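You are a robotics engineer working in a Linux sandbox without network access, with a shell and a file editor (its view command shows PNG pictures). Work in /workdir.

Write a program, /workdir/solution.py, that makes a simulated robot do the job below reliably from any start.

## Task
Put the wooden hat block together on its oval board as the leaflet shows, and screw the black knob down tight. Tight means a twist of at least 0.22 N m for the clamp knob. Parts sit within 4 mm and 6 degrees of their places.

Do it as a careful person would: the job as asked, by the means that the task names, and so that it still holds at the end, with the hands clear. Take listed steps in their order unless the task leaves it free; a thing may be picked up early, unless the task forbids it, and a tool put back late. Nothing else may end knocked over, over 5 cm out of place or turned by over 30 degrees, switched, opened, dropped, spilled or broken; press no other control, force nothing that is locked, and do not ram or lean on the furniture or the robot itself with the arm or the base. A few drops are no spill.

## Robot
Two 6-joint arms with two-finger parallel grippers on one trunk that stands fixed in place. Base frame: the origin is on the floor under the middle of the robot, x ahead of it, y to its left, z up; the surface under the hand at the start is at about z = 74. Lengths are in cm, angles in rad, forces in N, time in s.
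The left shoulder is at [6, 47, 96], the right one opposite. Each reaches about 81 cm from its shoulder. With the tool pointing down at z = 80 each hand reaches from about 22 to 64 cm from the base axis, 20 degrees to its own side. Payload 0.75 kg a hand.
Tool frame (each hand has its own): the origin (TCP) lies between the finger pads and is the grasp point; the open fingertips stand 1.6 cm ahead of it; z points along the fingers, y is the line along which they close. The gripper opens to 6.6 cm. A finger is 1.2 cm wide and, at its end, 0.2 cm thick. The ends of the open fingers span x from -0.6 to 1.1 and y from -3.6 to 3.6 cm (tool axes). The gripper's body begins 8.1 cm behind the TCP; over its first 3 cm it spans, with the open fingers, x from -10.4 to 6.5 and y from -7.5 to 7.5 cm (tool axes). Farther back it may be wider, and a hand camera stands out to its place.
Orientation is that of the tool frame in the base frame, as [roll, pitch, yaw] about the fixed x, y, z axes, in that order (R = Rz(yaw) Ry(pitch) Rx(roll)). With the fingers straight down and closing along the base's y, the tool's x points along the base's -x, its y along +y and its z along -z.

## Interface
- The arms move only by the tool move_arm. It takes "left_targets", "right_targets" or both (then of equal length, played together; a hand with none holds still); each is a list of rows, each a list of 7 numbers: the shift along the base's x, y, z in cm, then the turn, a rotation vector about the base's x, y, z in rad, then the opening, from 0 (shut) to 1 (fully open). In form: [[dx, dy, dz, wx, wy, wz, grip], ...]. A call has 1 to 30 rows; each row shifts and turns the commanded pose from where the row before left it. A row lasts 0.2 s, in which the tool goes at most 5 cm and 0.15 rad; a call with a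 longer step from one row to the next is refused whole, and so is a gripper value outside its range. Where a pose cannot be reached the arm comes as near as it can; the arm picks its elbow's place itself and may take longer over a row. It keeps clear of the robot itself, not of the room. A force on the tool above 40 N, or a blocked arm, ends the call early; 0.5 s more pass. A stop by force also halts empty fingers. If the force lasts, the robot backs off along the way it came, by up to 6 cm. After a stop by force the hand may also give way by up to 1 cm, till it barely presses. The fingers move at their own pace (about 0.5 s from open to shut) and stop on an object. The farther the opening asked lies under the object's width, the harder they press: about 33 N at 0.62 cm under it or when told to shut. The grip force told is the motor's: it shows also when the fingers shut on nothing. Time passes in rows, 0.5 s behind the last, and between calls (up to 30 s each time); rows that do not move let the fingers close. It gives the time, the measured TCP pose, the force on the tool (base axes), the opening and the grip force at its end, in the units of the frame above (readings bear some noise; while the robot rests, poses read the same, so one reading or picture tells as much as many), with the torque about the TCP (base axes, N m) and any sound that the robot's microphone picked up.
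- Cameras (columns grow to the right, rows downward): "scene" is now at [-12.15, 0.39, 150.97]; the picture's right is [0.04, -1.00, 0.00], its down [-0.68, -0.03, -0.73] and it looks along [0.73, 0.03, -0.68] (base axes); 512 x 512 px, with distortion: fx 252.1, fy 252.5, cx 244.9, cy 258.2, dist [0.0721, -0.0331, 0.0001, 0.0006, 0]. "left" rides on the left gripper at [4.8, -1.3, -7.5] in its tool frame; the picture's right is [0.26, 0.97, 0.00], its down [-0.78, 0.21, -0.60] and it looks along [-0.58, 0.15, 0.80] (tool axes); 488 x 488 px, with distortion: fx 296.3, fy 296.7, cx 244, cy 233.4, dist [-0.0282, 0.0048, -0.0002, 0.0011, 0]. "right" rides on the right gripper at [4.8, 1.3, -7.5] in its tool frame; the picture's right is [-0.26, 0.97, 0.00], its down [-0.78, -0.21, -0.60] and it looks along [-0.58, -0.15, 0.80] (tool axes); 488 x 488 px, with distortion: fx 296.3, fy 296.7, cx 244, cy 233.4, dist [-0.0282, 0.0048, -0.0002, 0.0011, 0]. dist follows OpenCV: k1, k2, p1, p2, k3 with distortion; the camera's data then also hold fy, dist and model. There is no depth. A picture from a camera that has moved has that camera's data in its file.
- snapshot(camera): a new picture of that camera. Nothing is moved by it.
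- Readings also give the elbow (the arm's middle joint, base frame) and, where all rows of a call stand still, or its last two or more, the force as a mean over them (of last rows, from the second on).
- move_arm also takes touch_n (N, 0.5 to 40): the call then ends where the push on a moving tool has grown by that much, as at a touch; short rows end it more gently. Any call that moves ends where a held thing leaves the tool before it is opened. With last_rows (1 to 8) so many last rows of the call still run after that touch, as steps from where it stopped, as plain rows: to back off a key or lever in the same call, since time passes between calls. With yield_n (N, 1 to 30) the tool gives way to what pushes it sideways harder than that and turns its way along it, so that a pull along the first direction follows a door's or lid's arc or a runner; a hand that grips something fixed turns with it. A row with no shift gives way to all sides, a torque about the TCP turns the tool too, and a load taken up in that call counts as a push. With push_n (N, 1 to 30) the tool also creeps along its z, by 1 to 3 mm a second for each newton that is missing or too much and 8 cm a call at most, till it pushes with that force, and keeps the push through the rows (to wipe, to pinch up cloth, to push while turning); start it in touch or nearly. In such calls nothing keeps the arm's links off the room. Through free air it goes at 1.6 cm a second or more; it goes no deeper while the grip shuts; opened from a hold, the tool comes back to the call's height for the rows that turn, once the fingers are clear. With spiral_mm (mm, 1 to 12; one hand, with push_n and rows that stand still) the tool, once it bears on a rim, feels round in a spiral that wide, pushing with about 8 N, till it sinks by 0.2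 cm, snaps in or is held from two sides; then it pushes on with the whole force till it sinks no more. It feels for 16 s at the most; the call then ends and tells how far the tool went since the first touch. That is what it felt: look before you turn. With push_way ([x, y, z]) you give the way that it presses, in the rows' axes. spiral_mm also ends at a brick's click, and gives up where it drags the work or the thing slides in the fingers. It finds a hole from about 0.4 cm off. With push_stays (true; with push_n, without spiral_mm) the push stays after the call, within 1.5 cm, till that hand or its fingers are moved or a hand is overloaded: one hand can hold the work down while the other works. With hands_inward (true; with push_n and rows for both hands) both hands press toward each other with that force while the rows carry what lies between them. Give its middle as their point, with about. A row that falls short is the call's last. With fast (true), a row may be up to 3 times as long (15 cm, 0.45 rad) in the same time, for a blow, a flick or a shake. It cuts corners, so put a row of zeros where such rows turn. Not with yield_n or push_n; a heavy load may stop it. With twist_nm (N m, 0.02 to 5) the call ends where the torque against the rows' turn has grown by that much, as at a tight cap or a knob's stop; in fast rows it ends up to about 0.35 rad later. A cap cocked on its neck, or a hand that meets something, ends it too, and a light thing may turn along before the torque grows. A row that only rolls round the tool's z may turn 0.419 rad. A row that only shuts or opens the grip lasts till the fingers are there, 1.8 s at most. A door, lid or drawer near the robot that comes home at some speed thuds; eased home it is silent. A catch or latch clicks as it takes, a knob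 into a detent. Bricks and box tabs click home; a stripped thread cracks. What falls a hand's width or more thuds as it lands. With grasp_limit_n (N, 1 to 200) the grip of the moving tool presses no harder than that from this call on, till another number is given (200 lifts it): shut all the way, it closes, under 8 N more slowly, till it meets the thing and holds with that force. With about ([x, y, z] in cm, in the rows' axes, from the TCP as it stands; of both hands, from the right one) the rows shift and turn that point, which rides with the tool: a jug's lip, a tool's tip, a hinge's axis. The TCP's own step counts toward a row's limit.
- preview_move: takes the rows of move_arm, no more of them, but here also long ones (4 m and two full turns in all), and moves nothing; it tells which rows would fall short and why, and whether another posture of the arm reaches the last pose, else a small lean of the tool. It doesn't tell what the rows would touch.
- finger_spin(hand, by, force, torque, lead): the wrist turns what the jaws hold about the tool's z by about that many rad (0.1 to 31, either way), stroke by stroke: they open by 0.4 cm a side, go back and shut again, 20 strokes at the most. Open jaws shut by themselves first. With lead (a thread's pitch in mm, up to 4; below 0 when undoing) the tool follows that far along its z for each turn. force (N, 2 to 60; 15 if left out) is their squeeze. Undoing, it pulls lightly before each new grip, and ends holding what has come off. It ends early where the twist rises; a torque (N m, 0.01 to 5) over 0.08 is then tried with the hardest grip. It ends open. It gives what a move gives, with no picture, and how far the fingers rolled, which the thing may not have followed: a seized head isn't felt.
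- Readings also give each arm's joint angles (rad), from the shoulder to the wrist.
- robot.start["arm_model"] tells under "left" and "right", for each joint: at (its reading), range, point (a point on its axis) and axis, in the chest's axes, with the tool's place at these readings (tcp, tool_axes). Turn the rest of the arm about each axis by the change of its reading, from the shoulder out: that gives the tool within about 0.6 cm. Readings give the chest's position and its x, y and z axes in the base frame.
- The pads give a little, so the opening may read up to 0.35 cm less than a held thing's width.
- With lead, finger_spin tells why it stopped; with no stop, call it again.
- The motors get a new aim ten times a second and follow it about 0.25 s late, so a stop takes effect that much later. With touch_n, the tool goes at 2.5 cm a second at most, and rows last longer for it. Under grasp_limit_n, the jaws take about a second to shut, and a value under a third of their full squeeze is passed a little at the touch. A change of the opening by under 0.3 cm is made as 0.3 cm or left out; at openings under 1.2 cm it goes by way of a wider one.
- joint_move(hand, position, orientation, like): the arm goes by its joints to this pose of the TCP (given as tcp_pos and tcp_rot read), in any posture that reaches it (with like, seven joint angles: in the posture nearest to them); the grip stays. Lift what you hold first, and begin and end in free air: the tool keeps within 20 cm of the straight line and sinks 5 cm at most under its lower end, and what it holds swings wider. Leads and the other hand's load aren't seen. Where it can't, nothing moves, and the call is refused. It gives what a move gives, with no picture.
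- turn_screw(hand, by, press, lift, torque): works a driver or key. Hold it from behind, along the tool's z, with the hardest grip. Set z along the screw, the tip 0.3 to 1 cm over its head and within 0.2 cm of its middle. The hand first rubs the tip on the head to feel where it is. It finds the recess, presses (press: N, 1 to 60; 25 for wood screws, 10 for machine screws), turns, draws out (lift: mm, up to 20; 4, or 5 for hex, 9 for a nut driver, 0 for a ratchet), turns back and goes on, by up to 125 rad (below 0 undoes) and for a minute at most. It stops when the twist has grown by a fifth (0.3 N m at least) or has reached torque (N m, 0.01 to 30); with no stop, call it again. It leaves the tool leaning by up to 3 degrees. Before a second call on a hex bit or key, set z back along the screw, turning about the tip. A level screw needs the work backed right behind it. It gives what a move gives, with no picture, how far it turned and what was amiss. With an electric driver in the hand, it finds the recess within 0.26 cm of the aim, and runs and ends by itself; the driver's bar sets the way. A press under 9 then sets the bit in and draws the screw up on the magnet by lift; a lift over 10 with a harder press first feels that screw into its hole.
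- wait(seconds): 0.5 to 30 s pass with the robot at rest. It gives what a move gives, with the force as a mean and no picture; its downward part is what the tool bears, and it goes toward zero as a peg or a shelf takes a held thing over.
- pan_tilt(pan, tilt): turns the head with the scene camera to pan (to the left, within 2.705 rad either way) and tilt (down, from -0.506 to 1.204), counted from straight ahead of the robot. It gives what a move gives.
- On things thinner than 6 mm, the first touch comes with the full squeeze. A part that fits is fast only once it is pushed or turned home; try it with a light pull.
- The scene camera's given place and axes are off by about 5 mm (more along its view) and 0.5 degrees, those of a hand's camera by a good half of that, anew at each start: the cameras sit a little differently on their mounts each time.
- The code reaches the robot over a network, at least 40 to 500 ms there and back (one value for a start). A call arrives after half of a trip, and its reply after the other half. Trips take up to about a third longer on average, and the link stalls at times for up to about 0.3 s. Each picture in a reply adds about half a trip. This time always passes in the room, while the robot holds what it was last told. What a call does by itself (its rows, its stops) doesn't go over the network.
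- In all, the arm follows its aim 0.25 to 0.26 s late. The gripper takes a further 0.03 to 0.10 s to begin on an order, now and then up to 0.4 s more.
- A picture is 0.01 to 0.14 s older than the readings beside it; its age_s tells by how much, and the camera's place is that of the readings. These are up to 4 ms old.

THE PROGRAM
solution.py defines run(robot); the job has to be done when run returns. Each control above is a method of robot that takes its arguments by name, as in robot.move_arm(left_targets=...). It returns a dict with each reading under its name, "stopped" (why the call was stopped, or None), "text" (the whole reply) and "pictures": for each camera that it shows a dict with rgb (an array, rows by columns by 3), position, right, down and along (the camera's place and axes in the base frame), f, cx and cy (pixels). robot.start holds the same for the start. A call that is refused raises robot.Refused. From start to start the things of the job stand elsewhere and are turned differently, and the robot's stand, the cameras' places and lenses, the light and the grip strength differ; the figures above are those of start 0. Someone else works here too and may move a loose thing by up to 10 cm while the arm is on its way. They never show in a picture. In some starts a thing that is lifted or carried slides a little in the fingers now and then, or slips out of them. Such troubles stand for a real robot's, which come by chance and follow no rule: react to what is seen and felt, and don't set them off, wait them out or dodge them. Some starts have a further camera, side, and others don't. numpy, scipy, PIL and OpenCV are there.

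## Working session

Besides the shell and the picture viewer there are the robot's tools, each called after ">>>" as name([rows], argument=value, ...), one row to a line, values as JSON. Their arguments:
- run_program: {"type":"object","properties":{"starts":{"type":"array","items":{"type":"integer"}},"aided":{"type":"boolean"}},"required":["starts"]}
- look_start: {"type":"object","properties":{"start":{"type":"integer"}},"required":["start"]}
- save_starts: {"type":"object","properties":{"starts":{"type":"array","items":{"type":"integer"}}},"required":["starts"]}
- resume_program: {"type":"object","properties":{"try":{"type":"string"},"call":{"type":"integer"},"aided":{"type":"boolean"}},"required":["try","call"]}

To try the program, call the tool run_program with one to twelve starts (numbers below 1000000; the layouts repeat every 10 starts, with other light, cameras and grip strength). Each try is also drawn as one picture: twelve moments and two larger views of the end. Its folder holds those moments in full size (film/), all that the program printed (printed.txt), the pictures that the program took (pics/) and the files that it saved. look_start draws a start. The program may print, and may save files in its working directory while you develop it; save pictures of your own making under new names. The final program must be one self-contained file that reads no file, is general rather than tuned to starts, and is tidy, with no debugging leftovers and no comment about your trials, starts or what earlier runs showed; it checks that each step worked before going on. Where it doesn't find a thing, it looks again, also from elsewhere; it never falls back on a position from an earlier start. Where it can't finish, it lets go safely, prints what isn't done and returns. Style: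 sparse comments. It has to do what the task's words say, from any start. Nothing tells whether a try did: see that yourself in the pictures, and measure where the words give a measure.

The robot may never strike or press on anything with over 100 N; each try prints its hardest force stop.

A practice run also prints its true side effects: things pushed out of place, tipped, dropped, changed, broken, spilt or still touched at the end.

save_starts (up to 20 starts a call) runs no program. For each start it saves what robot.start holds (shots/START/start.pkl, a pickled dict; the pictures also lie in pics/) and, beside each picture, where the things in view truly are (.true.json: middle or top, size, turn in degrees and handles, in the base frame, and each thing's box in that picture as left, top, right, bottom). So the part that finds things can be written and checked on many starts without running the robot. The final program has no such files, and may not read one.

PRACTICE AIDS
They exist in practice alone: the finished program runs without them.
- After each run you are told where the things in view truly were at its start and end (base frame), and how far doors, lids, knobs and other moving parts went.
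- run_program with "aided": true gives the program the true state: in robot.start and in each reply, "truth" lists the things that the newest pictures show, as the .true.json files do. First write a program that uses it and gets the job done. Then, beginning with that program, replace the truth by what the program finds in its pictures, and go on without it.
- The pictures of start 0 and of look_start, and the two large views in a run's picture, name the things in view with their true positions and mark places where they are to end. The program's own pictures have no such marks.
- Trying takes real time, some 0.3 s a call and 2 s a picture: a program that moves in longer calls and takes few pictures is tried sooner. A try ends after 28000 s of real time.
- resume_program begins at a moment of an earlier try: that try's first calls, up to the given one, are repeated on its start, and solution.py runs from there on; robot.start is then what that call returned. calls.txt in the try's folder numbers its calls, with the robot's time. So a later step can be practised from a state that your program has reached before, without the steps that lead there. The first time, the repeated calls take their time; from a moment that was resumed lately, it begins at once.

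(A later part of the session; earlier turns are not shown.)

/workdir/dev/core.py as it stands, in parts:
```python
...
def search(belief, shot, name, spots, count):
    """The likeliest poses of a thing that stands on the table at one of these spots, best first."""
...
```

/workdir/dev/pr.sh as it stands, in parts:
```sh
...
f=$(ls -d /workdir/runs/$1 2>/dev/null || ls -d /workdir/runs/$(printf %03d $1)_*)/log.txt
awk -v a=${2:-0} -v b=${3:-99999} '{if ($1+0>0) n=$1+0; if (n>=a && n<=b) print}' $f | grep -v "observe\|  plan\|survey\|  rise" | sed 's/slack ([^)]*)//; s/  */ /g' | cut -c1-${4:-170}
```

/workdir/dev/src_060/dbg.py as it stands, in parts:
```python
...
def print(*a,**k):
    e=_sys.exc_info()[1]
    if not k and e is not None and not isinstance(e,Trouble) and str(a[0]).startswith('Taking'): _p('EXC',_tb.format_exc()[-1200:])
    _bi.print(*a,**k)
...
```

```bash
cd /workdir/runs/062_start32; grep -E "STROKE|KNOB est|TURN" log.txt | cut -c1-170 | awk 'NR<=8 || NR>=(n-30)' n=$(grep -cE "STROKE|KNOB est|TURN" log.txt); echo; cd ../063_start34;  grep -E "STROKE|KNOB est|TURN" log.txt | cut -c1-170 | sed -n '1,3p;$!{h;d}' ; grep -E "KNOB est|TURN" log.txt | tail -12 | cut -c1-170
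```

```text
 603 1184.6 STROKE left 16 lean 27
 605 1190.8 KNOB est 0.81 [(86.9, -134.0)] [(84.2, 179.0)] (0.03 -0.01 0.81 | -0.2 0.3 149.6)
 613 1203.2 TURN 16 [-0.06 -0.   -0.04 -0.01 -0.03] w 3.45 21.5 (0.04 0.10 -0.20 | 0.4 -0.5 0.4)
 617 1210.5 KNOB est 0.77 [(86.9, 109.0)] [(84.2, 179.0)] (0.03 -0.02 0.77 | -0.3 0.5 149.6)
 625 1223.0 TURN 16 [ 0.04 -0.03 -0.05 -0.03  0.01] w 3.47 21.3 (0.06 0.14 0.17 | 0.1 -0.2 0.6)
 630 1231.5 KNOB est 0.73 [(86.9, -6.0)] [(84.2, 179.0)] (0.02 -0.02 0.73 | -0.3 0.6 149.7)
 639 1247.1 TURN 16 [-0.01 -0.05  0.04  0.01  0.01] w 3.43 20.8 (-0.06 0.02 -0.19 | 0.3 -0.4 0.3)
 643 1254.3 KNOB est 0.69 [(86.8, -121.0)] [(84.2, 179.0)] (0.02 -0.02 0.69 | -0.3 0.6 149.8)
 859 1616.3 KNOB est 0.07 [(86.2, -152.0)] [(84.2, 178.0)] (0.01 -0.05 0.07 | -0.4 1.0 150.2)
 864 1625.0 TURN 7 [0.22 0.22] w 3.32 17.8 (-0.81 0.52 0.14 | 0.6 1.2 2.3)
 868 1630.3 KNOB est 0.08 [(86.2, -152.0)] [(84.2, 178.0)] (0.01 -0.05 0.08 | -0.4 1.1 150.2)
 873 1639.2 TURN 7 [0.28 0.29] w 3.42 20.7 (-0.51 0.32 -0.23 | 0.1 1.1 2.4)
 877 1644.3 KNOB est 0.08 [(86.2, -160.0)] [(84.2, 178.0)] (0.01 -0.05 0.08 | -0.4 1.1 150.2)
 884 1655.5 TURN 13 [0.12 0.14 0.13 0.02] w 3.47 20.9 (-0.12 0.66 0.07 | 0.6 0.3 1.9)
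 888 1661.8 KNOB est 0.08 [(86.2, -161.0)] [(84.2, 178.0)] (0.01 -0.05 0.08 | -0.4 1.1 150.2)
 895 1672.8 TURN 13 [0.08 0.11 0.11 0.25] w 3.42 20.0 (-0.17 0.75 0.14 | 0.6 0.8 3.0)
 899 1679.1 KNOB est 0.08 [(86.2, -161.0)] [(84.2, 178.0)] (0.01 -0.05 0.08 | -0.4 1.0 150.2)
 906 1690.2 TURN 13 [0.1  0.09 0.12 0.22] w 3.42 19.4 (-0.13 0.72 0.12 | 0.9 0.9 2.8)
 910 1696.5 KNOB est 0.07 [(86.2, -162.0)] [(84.2, 178.0)] (0.01 -0.05 0.07 | -0.4 1.0 150.2)
 916 1708.5 TURN 7 [0.08 0.19] w 3.4 20.9 (-0.53 0.30 -0.20 | -0.0 0.4 1.9)
 920 1713.6 KNOB est 0.07 [(86.2, -164.0)] [(84.2, 178.0)] (0.02 -0.05 0.07 | -0.4 1.0 150.2)
 925 1722.3 TURN 7 [0.07 0.12] w 3.37 18.6 (-0.60 0.35 -0.20 | 0.1 0.5 1.6)
 929 1727.4 KNOB est 0.07 [(86.2, -164.0)] [(84.2, 178.0)] (0.02 -0.05 0.07 | -0.4 1.0 150.2)
 935 1737.5 TURN 10 [0.08 0.18 0.2 ] w 3.43 19.7 (-0.44 0.63 -0.23 | 0.3 0.9 2.7)
 939 1743.2 KNOB est 0.08 [(86.2, -180.0)] [(84.2, 178.0)] (0.02 -0.05 0.08 | -0.4 1.1 150.2)
 945 1753.2 TURN 10 [0.13 0.14 0.25] w 3.42 20.3 (-0.43 0.60 -0.26 | 0.0 0.9 2.9)
 949 1758.9 KNOB est 0.08 [(86.2, 180.0)] [(84.2, 178.0)] (0.02 -0.05 0.08 | -0.4 1.0 150.3)
 953 1766.6 TURN 4 [0.22] w 3.42 20.7 (-0.71 0.08 -0.21 | -0.4 0.6 1.4)
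 957 1771.0 KNOB est 0.08 [(86.2, 178.0)] [(84.2, 178.0)] (0.02 -0.05 0.08 | -0.4 1.0 150.3)
 963 1781.0 TURN 10 [0.14 0.11 0.23] w 3.42 20.2 (-0.38 0.54 -0.24 | 0.0 0.5 2.9)
 967 1786.7 KNOB est 0.08 [(86.2, 176.0)] [(84.2, 178.0)] (0.02 -0.05 0.08 | -0.4 1.1 150.3)
 973 1796.7 TURN 10 [0.08 0.09 0.19] w 3.42 21.2 (-0.44 0.64 -0.07 | 0.3 0.3 2.3)
 977 1802.7 KNOB est 0.08 [(86.2, 176.0)] [(84.2, 178.0)] (0.02 -0.05 0.08 | -0.4 1.1 150.3)
 983 1812.7 TURN 10 [0.04 0.08 0.23] w 3.42 20.7 (-0.43 0.62 0.11 | 0.0 0.4 2.6)
 987 1818.3 KNOB est 0.08 [(86.2, 176.0)] [(84.2, 178.0)] (0.02 -0.05 0.08 | -0.4 1.1 150.3)
 993 1828.5 TURN 10 [0.1  0.1  0.21] w 3.42 21.1 (-0.42 0.62 0.09 | 0.2 0.5 2.6)
 997 1834.1 KNOB est 0.08 [(86.2, 176.0)] [(84.2, 178.0)] (0.02 -0.05 0.08 | -0.4 1.1 150.3)
1003 1844.2 TURN 10 [0.08 0.14 0.19] w 3.42 20.3 (-0.44 0.62 0.09 | 0.3 0.4 2.6)
1007 1849.9 KNOB est 0.07 [(86.2, 176.0)] [(84.2, 178.0)] (0.02 -0.05 0.07 | -0.4 1.1 150.3)

 482 1034.7 STROKE left 17 lean 21
 484 1042.7 KNOB est 0.78 [(86.9, -42.0)] [(84.2, 89.0)] (-0.03 0.04 0.78 | 0.0 0.3 0.4)
 494 1061.3 TURN 19 [-0.05 -0.01  0.02 -0.03  0.01 -0.03] w 3.35 33.1 (-0.05 0.11 -0.14 | 0.7 0.1 -0.1)
 708 1447.6 TURN 19 [-0.02 -0.    0.03 -0.05  0.04  0.16] w 3.46 32.8 (-0.07 -0.05 0.02 | -0.0 -0.5 0.5)
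 712 1455.5 KNOB est 0.11 [(86.3, 0.0)] [(84.2, 89.0)] (-0.05 0.06 0.11 | -0.2 1.3 0.1)
 722 1473.7 TURN 19 [ 0.08 -0.01 -0.11 -0.12  0.09  0.12] w 3.42 33.0 (0.02 0.18 -0.28 | 0.4 0.4 -0.1)
 726 1481.5 KNOB est 0.08 [(86.2, -124.0)] [(84.2, 86.0)] (-0.05 0.06 0.08 | -0.2 1.3 0.1)
 735 1499.0 TURN 16 [0.07 0.13 0.11 0.15 0.46] w 3.47 33.2 (0.07 0.35 -0.25 | 0.6 1.4 1.7)
 739 1506.4 KNOB est 0.05 [(86.2, 118.0)] [(84.2, 86.0)] (-0.05 0.06 0.05 | -0.2 1.3 0.1)
 744 1518.6 TURN 4 [0.49] w 3.46 33.8 (-0.18 0.04 -0.29 | -0.4 0.7 3.1)
 749 1524.9 KNOB est 0.05 [(86.2, 101.0)] [(84.2, 86.0)] (-0.05 0.06 0.05 | -0.2 1.3 0.1)
 754 1536.9 TURN 4 [0.59] w 3.44 32.9 (-0.10 0.08 -0.25 | -0.4 0.4 3.4)
 759 1543.2 KNOB est 0.04 [(86.2, 98.0)] [(84.2, 86.0)] (-0.05 0.06 0.04 | -0.2 1.3 0.1)
 764 1555.2 TURN 4 [0.52] w 3.44 32.9 (0.09 0.05 -0.25 | -0.3 0.2 3.6)
 769 1561.5 KNOB est 0.04 [(86.2, 97.0)] [(84.2, 86.0)] (-0.05 0.05 0.04 | -0.2 1.3 0.1)
```

```bash
cd /workdir/runs/062_start32; grep -E "PICK|TROUBLE|GAUGE|AUDIT|SPREAD|PUSH" log.txt | cut -c1-150; echo; awk '/PICK bar/{f=1} f&&/held|glide/{print} /TROUBLE/{if(f)exit}' log.txt | sed 's/slack ([^)]*)//' | cut -c1-150 | head -50
```

```text
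 338  672.1 PICK end 2 1  2.18 right at [-0.   0.   6.3] lean 20 (60.8 -22.5 74.0 59) 
 397  780.8 GAUGE end 2 True (0.05 0.02 -0.00 | 0.0 -0.0 -1.1) T(-0.03 0.11 0.00 | tilt 0 yaw 0) board:0.91/22 long1:1.00/44 long2:1.00/4 short2:1.00/
 404  794.3 PICK centre 1 0  6.46 right at [0.  0.  7.2] lean 40 (45.4 -44.9 74.0 143) 
 436  854.4 GAUGE centre 1 True (-0.04 0.05 -0.02 | -0.0 -0.0 -0.4) T(0.00 0.00 0.00 | tilt 0 yaw 0) board:0.77/15 long1:1.00/40 long2:1.00/45 short1:
 444  876.0 PICK bar 1 1  1.13 left at [0.  0.  1.2] lean 25 (54.0 36.8 74.0 5) 
 527 1021.5 TROUBLE ('the crease bar does not go in',) ['<module>', 'run', '_main', 'work', 'advance', 'step', 'insert'] [('bar 1', '(48.4 0.8 89.1 17
 539 1051.6 GAUGE side 1 True (-0.28 -0.15 0.01 | -0.0 -0.0 -1.4) T(-0.31 -0.06 0.00 | tilt 0 yaw 0) board:0.97/55 long1:0.96/39 long2:1.00/38 short2:
 539 1051.6 AUDIT () set() long1(-0.07 -0.07 -0.04 | 0.0 0.0 0.0) long2(-0.01 -0.07 0.01 | 0.0 -0.0 -0.1) short1(0.07 -0.02 0.01 | 0.0 -0.0 0.1) short
 546 1065.7 PICK bar 1 1  1.02 left at [0.  0.  1.2] lean 25 (40.6 19.3 74.0 30) 
 566 1099.9 GAUGE bar 1 True (-0.09 0.11 0.03 | 0.0 0.0 -0.8) T(-0.10 0.10 0.00 | tilt 0 yaw 0) board:0.80/11 long1:1.00/55 long2:1.00/43 short1:1.00/
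 571 1115.0 AUDIT () set() long1(-0.07 -0.07 -0.06 | 0.0 0.0 0.2) long2(0.02 -0.05 0.00 | 0.0 -0.0 -0.0) short1(0.07 -0.00 0.01 | 0.0 -0.0 0.0) short2
 578 1127.9 PICK knob 1 5  0.75 left at [0. 0. 1.] lean 20 (34.8 53.5 74.0 2) 
 600 1173.2 GAUGE knob 1 True (-0.03 -0.02 0.95 | -0.1 0.1 -0.3) T(0.00 0.00 0.70 | tilt 0 yaw 77) knob1:0.91/108
1011 1859.8 AUDIT () set() long1(-0.07 -0.05 -0.06 | 0.0 0.0 0.2) long2(0.01 -0.04 0.00 | 0.0 -0.0 -0.1) short1(0.07 0.00 0.01 | 0.0 -0.0 0.0) short2(

 445  877.9   glide (-0.13 0.01 -0.27 | 0.3 0.6 -0.1) F [-8.9, 1.4, 2.6]
 449  882.1   held bar 1 w 4.66 in hand (0.00 -0.01 0.00 | 0.7 -0.0 0.2)  0 miss 
 452  890.2   held bar 1 w 4.66 in hand (0.01 -0.01 -0.01 | 0.4 0.1 0.1)  4 miss (0.24 0.19 5.84 | 0.3 0.1 -0.6)
 456  900.0   held bar 1 w 4.66 in hand (0.00 0.01 -0.00 | -0.3 0.1 -0.2)  5 miss (0.10 -0.08 4.01 | 0.1 -0.3 -0.3)
 460  910.1   held bar 1 w 4.66 in hand (-0.00 0.00 0.01 | -0.1 -0.1 0.0)  4 miss (0.20 -0.10 4.37 | 0.2 -0.5 -0.4)
 464  920.1   held bar 1 w 4.66 in hand (0.01 -0.00 -0.01 | -0.1 0.1 -0.1)  4 miss (0.01 0.16 4.60 | 0.3 0.2 -0.3)
 465  922.7   glide (0.12 0.06 0.20 | -0.2 -0.1 -0.2) F [0.7, -1.7, 1.4]
 466  922.7   held bar 1 w 4.66 in hand (0.01 -0.00 -0.01 | 0.0 0.2 -0.2)  5 miss (-0.06 -0.09 2.30 | 0.1 0.2 -0.4)
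 467  924.6   glide (0.11 0.06 0.19 | 0.0 -0.2 0.1) F [0.8, -1.4, 1.6]
 468  926.4   glide (0.10 0.11 0.14 | 0.1 -0.2 0.1) F [0.1, -1.0, 0.7]
 469  926.4   held bar 1 w 4.66 in hand (0.01 -0.01 -0.01 | 0.4 -0.1 0.2)  7 miss (-0.03 -0.14 0.65 | -0.5 0.1 -0.5)
 471  928.8   held bar 1 w 4.66 in hand (-0.00 0.02 0.05 | -0.6 0.5 0.2)  5 miss (0.09 -0.31 4.18 | -0.6 0.0 -0.8)
 475  938.6   held bar 1 w 4.66 in hand (0.00 0.00 0.00 | -0.2 -0.0 -0.1)  5 miss (0.12 -0.22 4.06 | 0.0 -0.5 -0.5)
 479  948.5   held bar 1 w 4.66 in hand (-0.00 0.00 0.00 | -0.1 -0.1 -0.0)  4 miss (0.10 -0.10 4.36 | -0.1 -0.5 -0.5)
 481  952.0   held bar 1 w 4.66 in hand (-0.00 0.00 0.00 | 0.1 -0.1 0.0)  5 miss (0.03 -0.08 4.53 | 0.2 -0.1 -0.6)
 482  954.6   glide (0.13 0.03 0.09 | -0.2 0.2 0.0) F [1.4, -2.6, 1.7]
 483  954.6   held bar 1 w 4.66 in hand (0.02 -0.01 -0.02 | 0.1 0.4 -0.2)  5 miss (-0.07 -0.08 2.22 | 0.2 0.1 -0.2)
 484  956.5   glide (0.23 -0.09 1.18 | -0.3 -1.1 0.0) F [-2.1, 1.2, 11.3]
 486  958.3   held bar 1 w 4.66 in hand (-0.03 -0.00 -0.01 | 0.2 -1.0 0.3)  5 miss (-0.06 -0.13 4.45 | -0.4 -0.5 -0.5)
 490  968.0   held bar 1 w 4.66 in hand (0.00 -0.01 -0.00 | 0.3 -0.0 0.1)  4 miss (0.06 0.03 4.67 | 0.2 0.2 -0.5)
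 491  970.7   glide (0.08 0.06 0.41 | 0.0 -0.2 -0.3) F [0.6, -1.6, 1.1]
 492  970.7   held bar 1 w 4.66 in hand (0.01 -0.00 -0.02 | -0.0 0.3 -0.3)  5 miss (0.09 -0.10 2.53 | 0.1 0.3 -0.6)
 493  972.6   glide (0.10 0.13 0.44 | -0.3 -0.6 -0.2) F [2.2, -2.8, 2.0]
 494  974.3   glide (0.10 0.13 0.41 | -0.2 -0.6 -0.1) F [-1.5, 2.4, 1.9]
 495  974.3   held bar 1 w 4.66 in hand (0.01 -0.01 -0.01 | 0.2 -0.0 0.1)  6 miss (0.09 -0.15 0.94 | -0.1 0.5 -0.7)
 497  976.6   held bar 1 w 4.64 in hand (-0.01 0.01 0.04 | -0.4 -0.0 0.1)  5 miss (0.19 -0.31 4.31 | -0.2 -0.0 -0.9)
 499  980.0   held bar 1 w 4.64 in hand (0.00 0.00 0.00 | 0.0 -0.1 0.0)  4 miss (-0.06 0.00 4.67 | 0.3 -0.2 -0.7)
 500  982.6   glide (0.03 0.01 0.25 | -0.1 -0.1 -0.1) F [1.2, -1.6, 1.5]
 501  982.6   held bar 1 w 4.64 in hand (0.02 -0.01 -0.03 | -0.1 0.2 -0.3)  5 miss (-0.09 -0.07 2.41 | 0.3 0.2 -0.4)
 502  984.5   glide (0.09 -0.06 1.21 | -0.2 -0.7 -0.1) F [-3.0, 0.8, 13.0]
 504  986.2   held bar 1 w 4.66 in hand (-0.03 0.00 -0.01 | 0.2 -0.7 0.4)  5 miss (-0.05 -0.18 4.30 | -0.6 -0.5 -0.8)
 506  989.7   held bar 1 w 4.66 in hand (-0.00 -0.00 -0.00 | 0.0 -0.0 0.0)  5 miss (0.08 -0.23 4.50 | 0.1 -0.2 -0.8)
 508  993.1   held bar 1 w 4.66 in hand (-0.00 0.00 0.00 | -0.0 -0.0 -0.0)  5 miss (0.05 -0.20 4.56 | 0.1 -0.2 -0.8)
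 509  995.7   glide (0.05 0.04 0.24 | 0.0 0.0 -0.2) F [-1.2, 1.4, 1.5]
 510  995.7   held bar 1 w 4.66 in hand (0.02 -0.01 -0.02 | -0.1 0.3 -0.2)  5 miss (0.02 -0.18 2.37 | 0.2 0.1 -0.5)
 511  997.6   glide (0.05 0.02 0.28 | -0.2 -0.1 0.1) F [0.9, -0.9, 2.0]
 512  999.4   glide (0.03 0.01 0.20 | -0.1 -0.1 0.1) F [-5.6, 5.1, 0.1]
 513  999.4   held bar 1 w 4.66 in hand (0.00 -0.00 -0.00 | 0.2 -0.0 0.1)  6 miss (0.10 -0.15 0.73 | -0.1 0.0 -0.4)
 515 1001.8   held bar 1 w 4.66 in hand (0.00 0.02 0.04 | -0.5 0.5 0.1)  5 miss (0.29 -0.39 4.17 | 0.1 -0.2 -0.6)
 519 1011.7   held bar 1 w 4.66 in hand (0.02 -0.01 -0.01 | 0.1 0.1 -0.1)  4 miss (0.03 0.16 4.66 | 0.3 0.3 -0.8)
 520 1014.3   glide (0.04 0.08 0.08 | 0.1 -0.1 0.1) F [-0.8, -0.3, 0.6]
 521 1014.3   held bar 1 w 4.66 in hand (0.00 0.00 -0.00 | 0.1 0.1 -0.1)  5 miss (0.02 -0.07 2.13 | -0.2 0.1 -0.3)
 522 1016.2   glide (0.16 0.06 0.29 | 0.2 -0.5 0.1) F [1.1, -0.4, 2.6]
 523 1018.0   glide (0.11 0.10 0.10 | 0.2 -0.3 0.1) F [1.5, -0.7, 1.9]
 524 1018.0   held bar 1 w 4.66 in hand (0.01 -0.01 -0.01 | 0.4 -0.1 0.2)  7 miss (-0.06 -0.02 0.63 | -0.6 0.2 -0.4)
 527 1021.5   held bar 1 w 4.66 in hand (-0.03 0.02 0.03 | -0.3 -0.2 0.1)  4 miss (0.09 -0.04 4.92 | -0.0 0.0 -0.9)
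```

```bash
cd /workdir/runs; python - <<'E'
import re,glob
for f in sorted(glob.glob('/workdir/runs/036*/log.txt'))+glob.glob('/workdir/runs/06[23]*/log.txt'):
    L=open(f).read().split('\n'); S=[]; st=''; yaw=None; cur=None
    for l in L:
        if 'STROKE' in l: st=l[19:]
        m=re.search(r'KNOB est (\S+) \[\((\S+), (\S+)\)\]',l)
        if m:
            y=float(m.group(3))
            if cur: S.append((cur,(yaw-y+20)%360-20)); cur=None
            yaw=y
        m=re.search(r'TURN (\d+) \[(.*?)\] w (\S+) (\S+) \((\S+) (\S+)',l)
        if m: cur=(int(m.group(1)),[float(x) for x in m.group(2).split()],float(m.group(4)),(float(m.group(5))**2+float(m.group(6))**2)**.5)
    i=next((i for i,s in enumerate(S) if max(s[0][1])>0.17),None)
    if i is None: continue
    print(f.split('/')[-2],st,'N%.0f'%S[0][0][2],' ; '.join('%s d%.1f %d/%d'%(' '.join('%d'%(100*x) for x in c[1][-5:]),c[3],a,7.73*(c[0]-1)) for c,a in S[max(i-1,0):i+6]))
E
```

```text
036_start14 left 17 lean 18 N26 5 5 0 -3 -9 d0.5 123/139 ; -11 -4 5 5 45 d0.3 112/115 ; 41 d0.3 0/23 ; 30 41 d0.2 1/46 ; 36 d0.1 0/23
036_start18 left 41 lean 0 N23 3 9 3 7 17 d0.0 308/324 ; 36 d0.1 11/23 ; 28 24 d0.1 7/46 ; 28 26 d0.1 1/46 ; 24 21 d0.3 0/46 ; 23 28 d0.4 0/46 ; 26 18 d0.7 1/46
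036_start20 left 41 lean 0 N29 2 4 4 0 4 d0.2 311/324 ; 4 11 2 13 21 d0.2 308/324 ; 51 d0.1 14/23 ; 37 d0.1 4/23 ; 34 d0.1 0/23
036_start21 left 16 lean 18 N31 2 -2 -3 -4 6 d0.1 118/115 ; 4 -9 -8 -4 19 d0.3 123/115 ; 1 -9 -11 -7 2 d0.1 118/115 ; 3 -6 -7 -8 11 d0.4 112/115 ; -2 -6 -8 -7 11 d0.2 112/115 ; -6 -4 -6 -4 17 d0.1 117/115 ; -1 -6 -8 -4 6 d0.1 120/115
036_start22 left 41 lean 0 N27 5 6 6 8 5 d0.1 310/324 ; 4 3 6 13 18 d0.1 307/324 ; 45 d0.0 14/23 ; 46 d0.0 0/23 ; 42 d0.1 0/23
036_start23 left 17 lean 15 N32 0 -2 1 1 -4 d0.1 123/139 ; -5 -5 20 36 d0.6 71/92 ; 48 d0.1 0/23 ; 51 d0.1 1/23
036_start24 right 41 lean 0 N30 9 4 1 8 11 d0.0 307/324 ; 39 d0.1 18/23 ; 37 d0.1 8/23 ; 36 d0.1 1/23
036_start25 left 19 lean 12 N25 -2 1 -1 -1 5 d0.0 141/139 ; -6 1 0 24 27 d0.2 98/115 ; 34 32 d0.4 1/46 ; 35 d0.2 1/23 ; 38 d0.5 0/23 ; 39 d0.3 0/23
036_start28 left 41 lean 0 N20 6 6 6 7 5 d0.0 308/324 ; 3 4 5 13 20 d0.0 306/324 ; 25 28 d0.2 14/46 ; 30 28 d0.3 1/46 ; 27 28 d0.3 0/46 ; 30 31 d0.3 1/46 ; 32 33 d0.1 0/46
036_start29 left 41 lean 0 N33 2 0 5 10 17 d0.1 308/324 ; 41 d0.1 14/23 ; 46 d0.1 10/23 ; 41 d0.1 0/23
063_start34 left 17 lean 21 N33 -1 -11 -12 9 12 d0.2 124/139 ; 7 13 11 15 46 d0.4 118/115 ; 49 d0.2 17/23 ; 59 d0.1 3/23 ; 52 d0.1 1/23
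062_start32 left 16 lean 27 N22 -3 -4 -3 -3 -8 d0.4 105/115 ; -2 -1 -8 13 23 d0.1 103/115 ; 27 21 d1.0 4/46 ; 27 16 d0.5 1/46 ; 22 22 d1.0 0/46 ; 28 28 d0.6 8/46 ; 12 14 13 2 d0.7 1/92
```

```bash
cd /workdir/runs; python - <<'E'
import re,glob,numpy as np
for f in sorted(glob.glob('/workdir/runs/036*/log.txt'))+glob.glob('/workdir/runs/062*/log.txt'):
    F={'left':[],'right':[]}; h=None
    for l in open(f):
        m=re.search(r'PICK.* (left|right) at',l)
        if m: h=m.group(1)
        if 'STROKE' in l: break
        m=re.search(r'grip 0.00 -> (\S+) (\S+)',l)
        if m and h: F[h].append(float(m.group(2)))
    print(f.split('/')[-2][4:],*['%.0f'%np.median(v) for v in F.values()],end=' | ')
E
echo; grep -E "KNOB est|TURN" 062_start32/log.txt | sed -n '33,46p' | cut -c1-120
```

```text
start14 26 26 | start18 23 23 | start20 29 29 | start21 31 31 | start22 27 27 | start23 32 32 | start24 30 30 | start25 25 25 | start26 24 24 | start27 33 33 | start28 20 20 | start29 33 33 | start32 21 21 | 
 802 1520.0 KNOB est 0.18 [(86.3, 174.0)] [(84.2, 179.0)] (0.01 -0.04 0.18 | -0.4 1.0 150.1)
 811 1535.5 TURN 16 [-0.06  0.   -0.05 -0.04 -0.1 ] w 3.43 21.0 (0.02 0.12 0.08 | 0.1 -0.7 0.9)
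 815 1542.6 KNOB est 0.14 [(86.3, 61.0)] [(84.2, 178.0)] (0.01 -0.04 0.14 | -0.4 1.0 150.1)
 824 1558.2 TURN 16 [-0.03 -0.04 -0.03 -0.03 -0.08] w 3.45 20.1 (0.04 0.40 -0.21 | 0.6 -0.5 1.8)
 828 1565.3 KNOB est 0.10 [(86.2, -44.0)] [(84.2, 178.0)] (0.01 -0.04 0.10 | -0.4 1.0 150.2)
 836 1577.7 TURN 16 [-0.02 -0.01 -0.08  0.13  0.23] w 3.52 20.6 (-0.11 0.07 -0.10 | 0.6 0.2 3.2)
 840 1584.8 KNOB est 0.07 [(86.2, -147.0)] [(84.2, 178.0)] (0.01 -0.04 0.07 | -0.4 1.0 150.2)
 845 1594.2 TURN 7 [0.27 0.21] w 3.23 20.3 (-0.84 0.54 -0.24 | -0.1 0.9 2.1)
 849 1599.2 KNOB est 0.07 [(86.2, -151.0)] [(84.2, 178.0)] (0.01 -0.05 0.07 | -0.4 1.0 150.2)
 855 1611.2 TURN 7 [0.27 0.16] w 3.43 20.6 (-0.43 0.27 -0.07 | 0.1 0.4 1.6)
 859 1616.3 KNOB est 0.07 [(86.2, -152.0)] [(84.2, 178.0)] (0.01 -0.05 0.07 | -0.4 1.0 150.2)
 864 1625.0 TURN 7 [0.22 0.22] w 3.32 17.8 (-0.81 0.52 0.14 | 0.6 1.2 2.3)
 868 1630.3 KNOB est 0.08 [(86.2, -152.0)] [(84.2, 178.0)] (0.01 -0.05 0.08 | -0.4 1.1 150.2)
 873 1639.2 TURN 7 [0.28 0.29] w 3.42 20.7 (-0.51 0.32 -0.23 | 0.1 1.1 2.4)
```

```bash
cd /workdir/dev; ls; wc -l src/*.py; grep -n "def " src/4_job.py
```

```text
ba.py
build.py
cal_f.py
cal_p.py
cal_p2.py
cal_p3.py
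core.py
dtools.py
ed.py
err.pkl
err.py
err2.py
err2lib.py
explore_lib.py
final_060.py
fric.py
g.json
g3.json
heldstat.py
jerr.py
kin0.py
logv.py
mock.py
moves.py
multi.py
offl.py
old
plansim.py
poses2.pkl
pr.sh
res.py
shapes.py
sheet.py
smoke.py
smoke2.py
spoteval.py
src
src_060
surv.py
tools.py
vis.py
x_drop.py
   339 src/1_base.py
   431 src/2_vision.py
   392 src/3_motion.py
  1127 src/4_job.py
   139 src/dbg.py
  2428 total
22:def attitudes(kind):
33:    def __init__(self, robot):
53:    def reading(self, hand):
57:    def take(self, reply):
64:    def call(self, control, **arguments):
68:    def look(self, camera):
78:    def lost(self):
81:    def loose(self):
84:    def lose(self, name):
90:    def free_seats(self, kind):
94:    def seat_pose(self, kind, k):
97:    def miss(self, name, k):
101:    def nearest_seat(self, name):
104:    def in_place(self, name):
111:    def cramps(self, name):
116:    def on_table(self, xy, margin):
119:    def roomy(self, kind, poses, terrain, margin, from_edge=3):
124:    def terrain(self, *without, built=False):
138:    def observe(self, shot, names, widest=10.0):
153:    def trials(self, shot, name, poses, sigma, carrier=None):
168:    def candidates(self, shot, name, count, at=None, radius=None):
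175:    def landings(self, name, shots, at, radius, count):
193:    def find_table(self, shot):
203:    def find_board(self, shot):
215:    def sight_board(self, shot, doubt):
227:    def sight_fingers(self, shot, hand):
237:    def gather(self, shot):
260:    def inspect(self, shot, name):
275:    def spot(self, shot, name, at):
296:    def refit(self, shot, arm):
298:        def share(belief):
313:    def watch(self, arm):
326:    def gauge(self, shot, name, k, least=0.6):
353:    def __init__(self, robot):
357:    def clear_view(self):
365:    def park(self, but=None):
373:    def work_with(self, hand):
377:    def survey(self):
401:    def viewpoints(self, hand, target, distances):
412:    def views(self, target, distances, focus=None):
425:    def overviews(self, focus=None):
432:    def circle_board(self, arm):
450:    def calibrate(self, hand):
464:    def hunt(self, name):
499:def shortlist(costs):
508:    def __init__(self, robot):
512:    def takes(self, name, terrain, pose=None):
520:    def gives(self, kind, k, terrain):
529:    def by_stop(self, name, k, takes, gives, terrain, margin=2.5, held=None, attitude=np.eye(3)):
547:    def plan(self, name, k, aside=False):
561:    def turn_about(self, name, k, takes, terrain):
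569:    def handiest(self, paths, terrain, opening, lift):
576:    def flick(self, kind, pose, terrain):
589:    def drag(self, name, terrain):
607:    def workable(self, name, terrain, pose=None):
612:    def can_move(self, name):
616:    def choose(self, kind):
629:        def with_partner(pair):
662:def over(T, height):
670:    def __init__(self, robot):
674:    def stand_off(self, hand, T):
682:    def approach(self, name, k, aside):
706:    def pick(self, name, plan, above):
732:    def tool_for(self, arm, pose, above=0.0):
735:    def let_go(self, arm, pose, sigma, carrier=None):
742:    def set_down(self, arm, pose):
752:    def opening_for(self, kind, k):
763:    def aim_for(self, arm, k, above, aside):
767:    def lookouts(self, arm, goal):
769:        def rating(T):
778:    def line_up(self, arm, k, above, aside):
788:    def enter(self, arm, k, aside, cant):
803:    def lower(self, arm, k, aside):
824:    def insert(self, arm, k):
851:    def reach_in(self, T, opening, above):
863:    def push_down(self, name):
872:    def spread(self, depth):
886:    def audit(self, *suspects):
915:    def dislodge(self, name):
939:    def step(self, kind):
965:    def __init__(self, robot):
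969:    def stroke(self):
986:    def knob_height(self, hand):
994:    def turn(self, arm, path, rows):
1005:    def tighten(self):
1010:        def poses(height):
1033:    def put_aside(self, arm):
1044:    def recover(self):
1064:    def advance(self):
1088:    def give_up(self):
1100:    def work(self):
1117:    def report(self):
1126:def run(robot):
```

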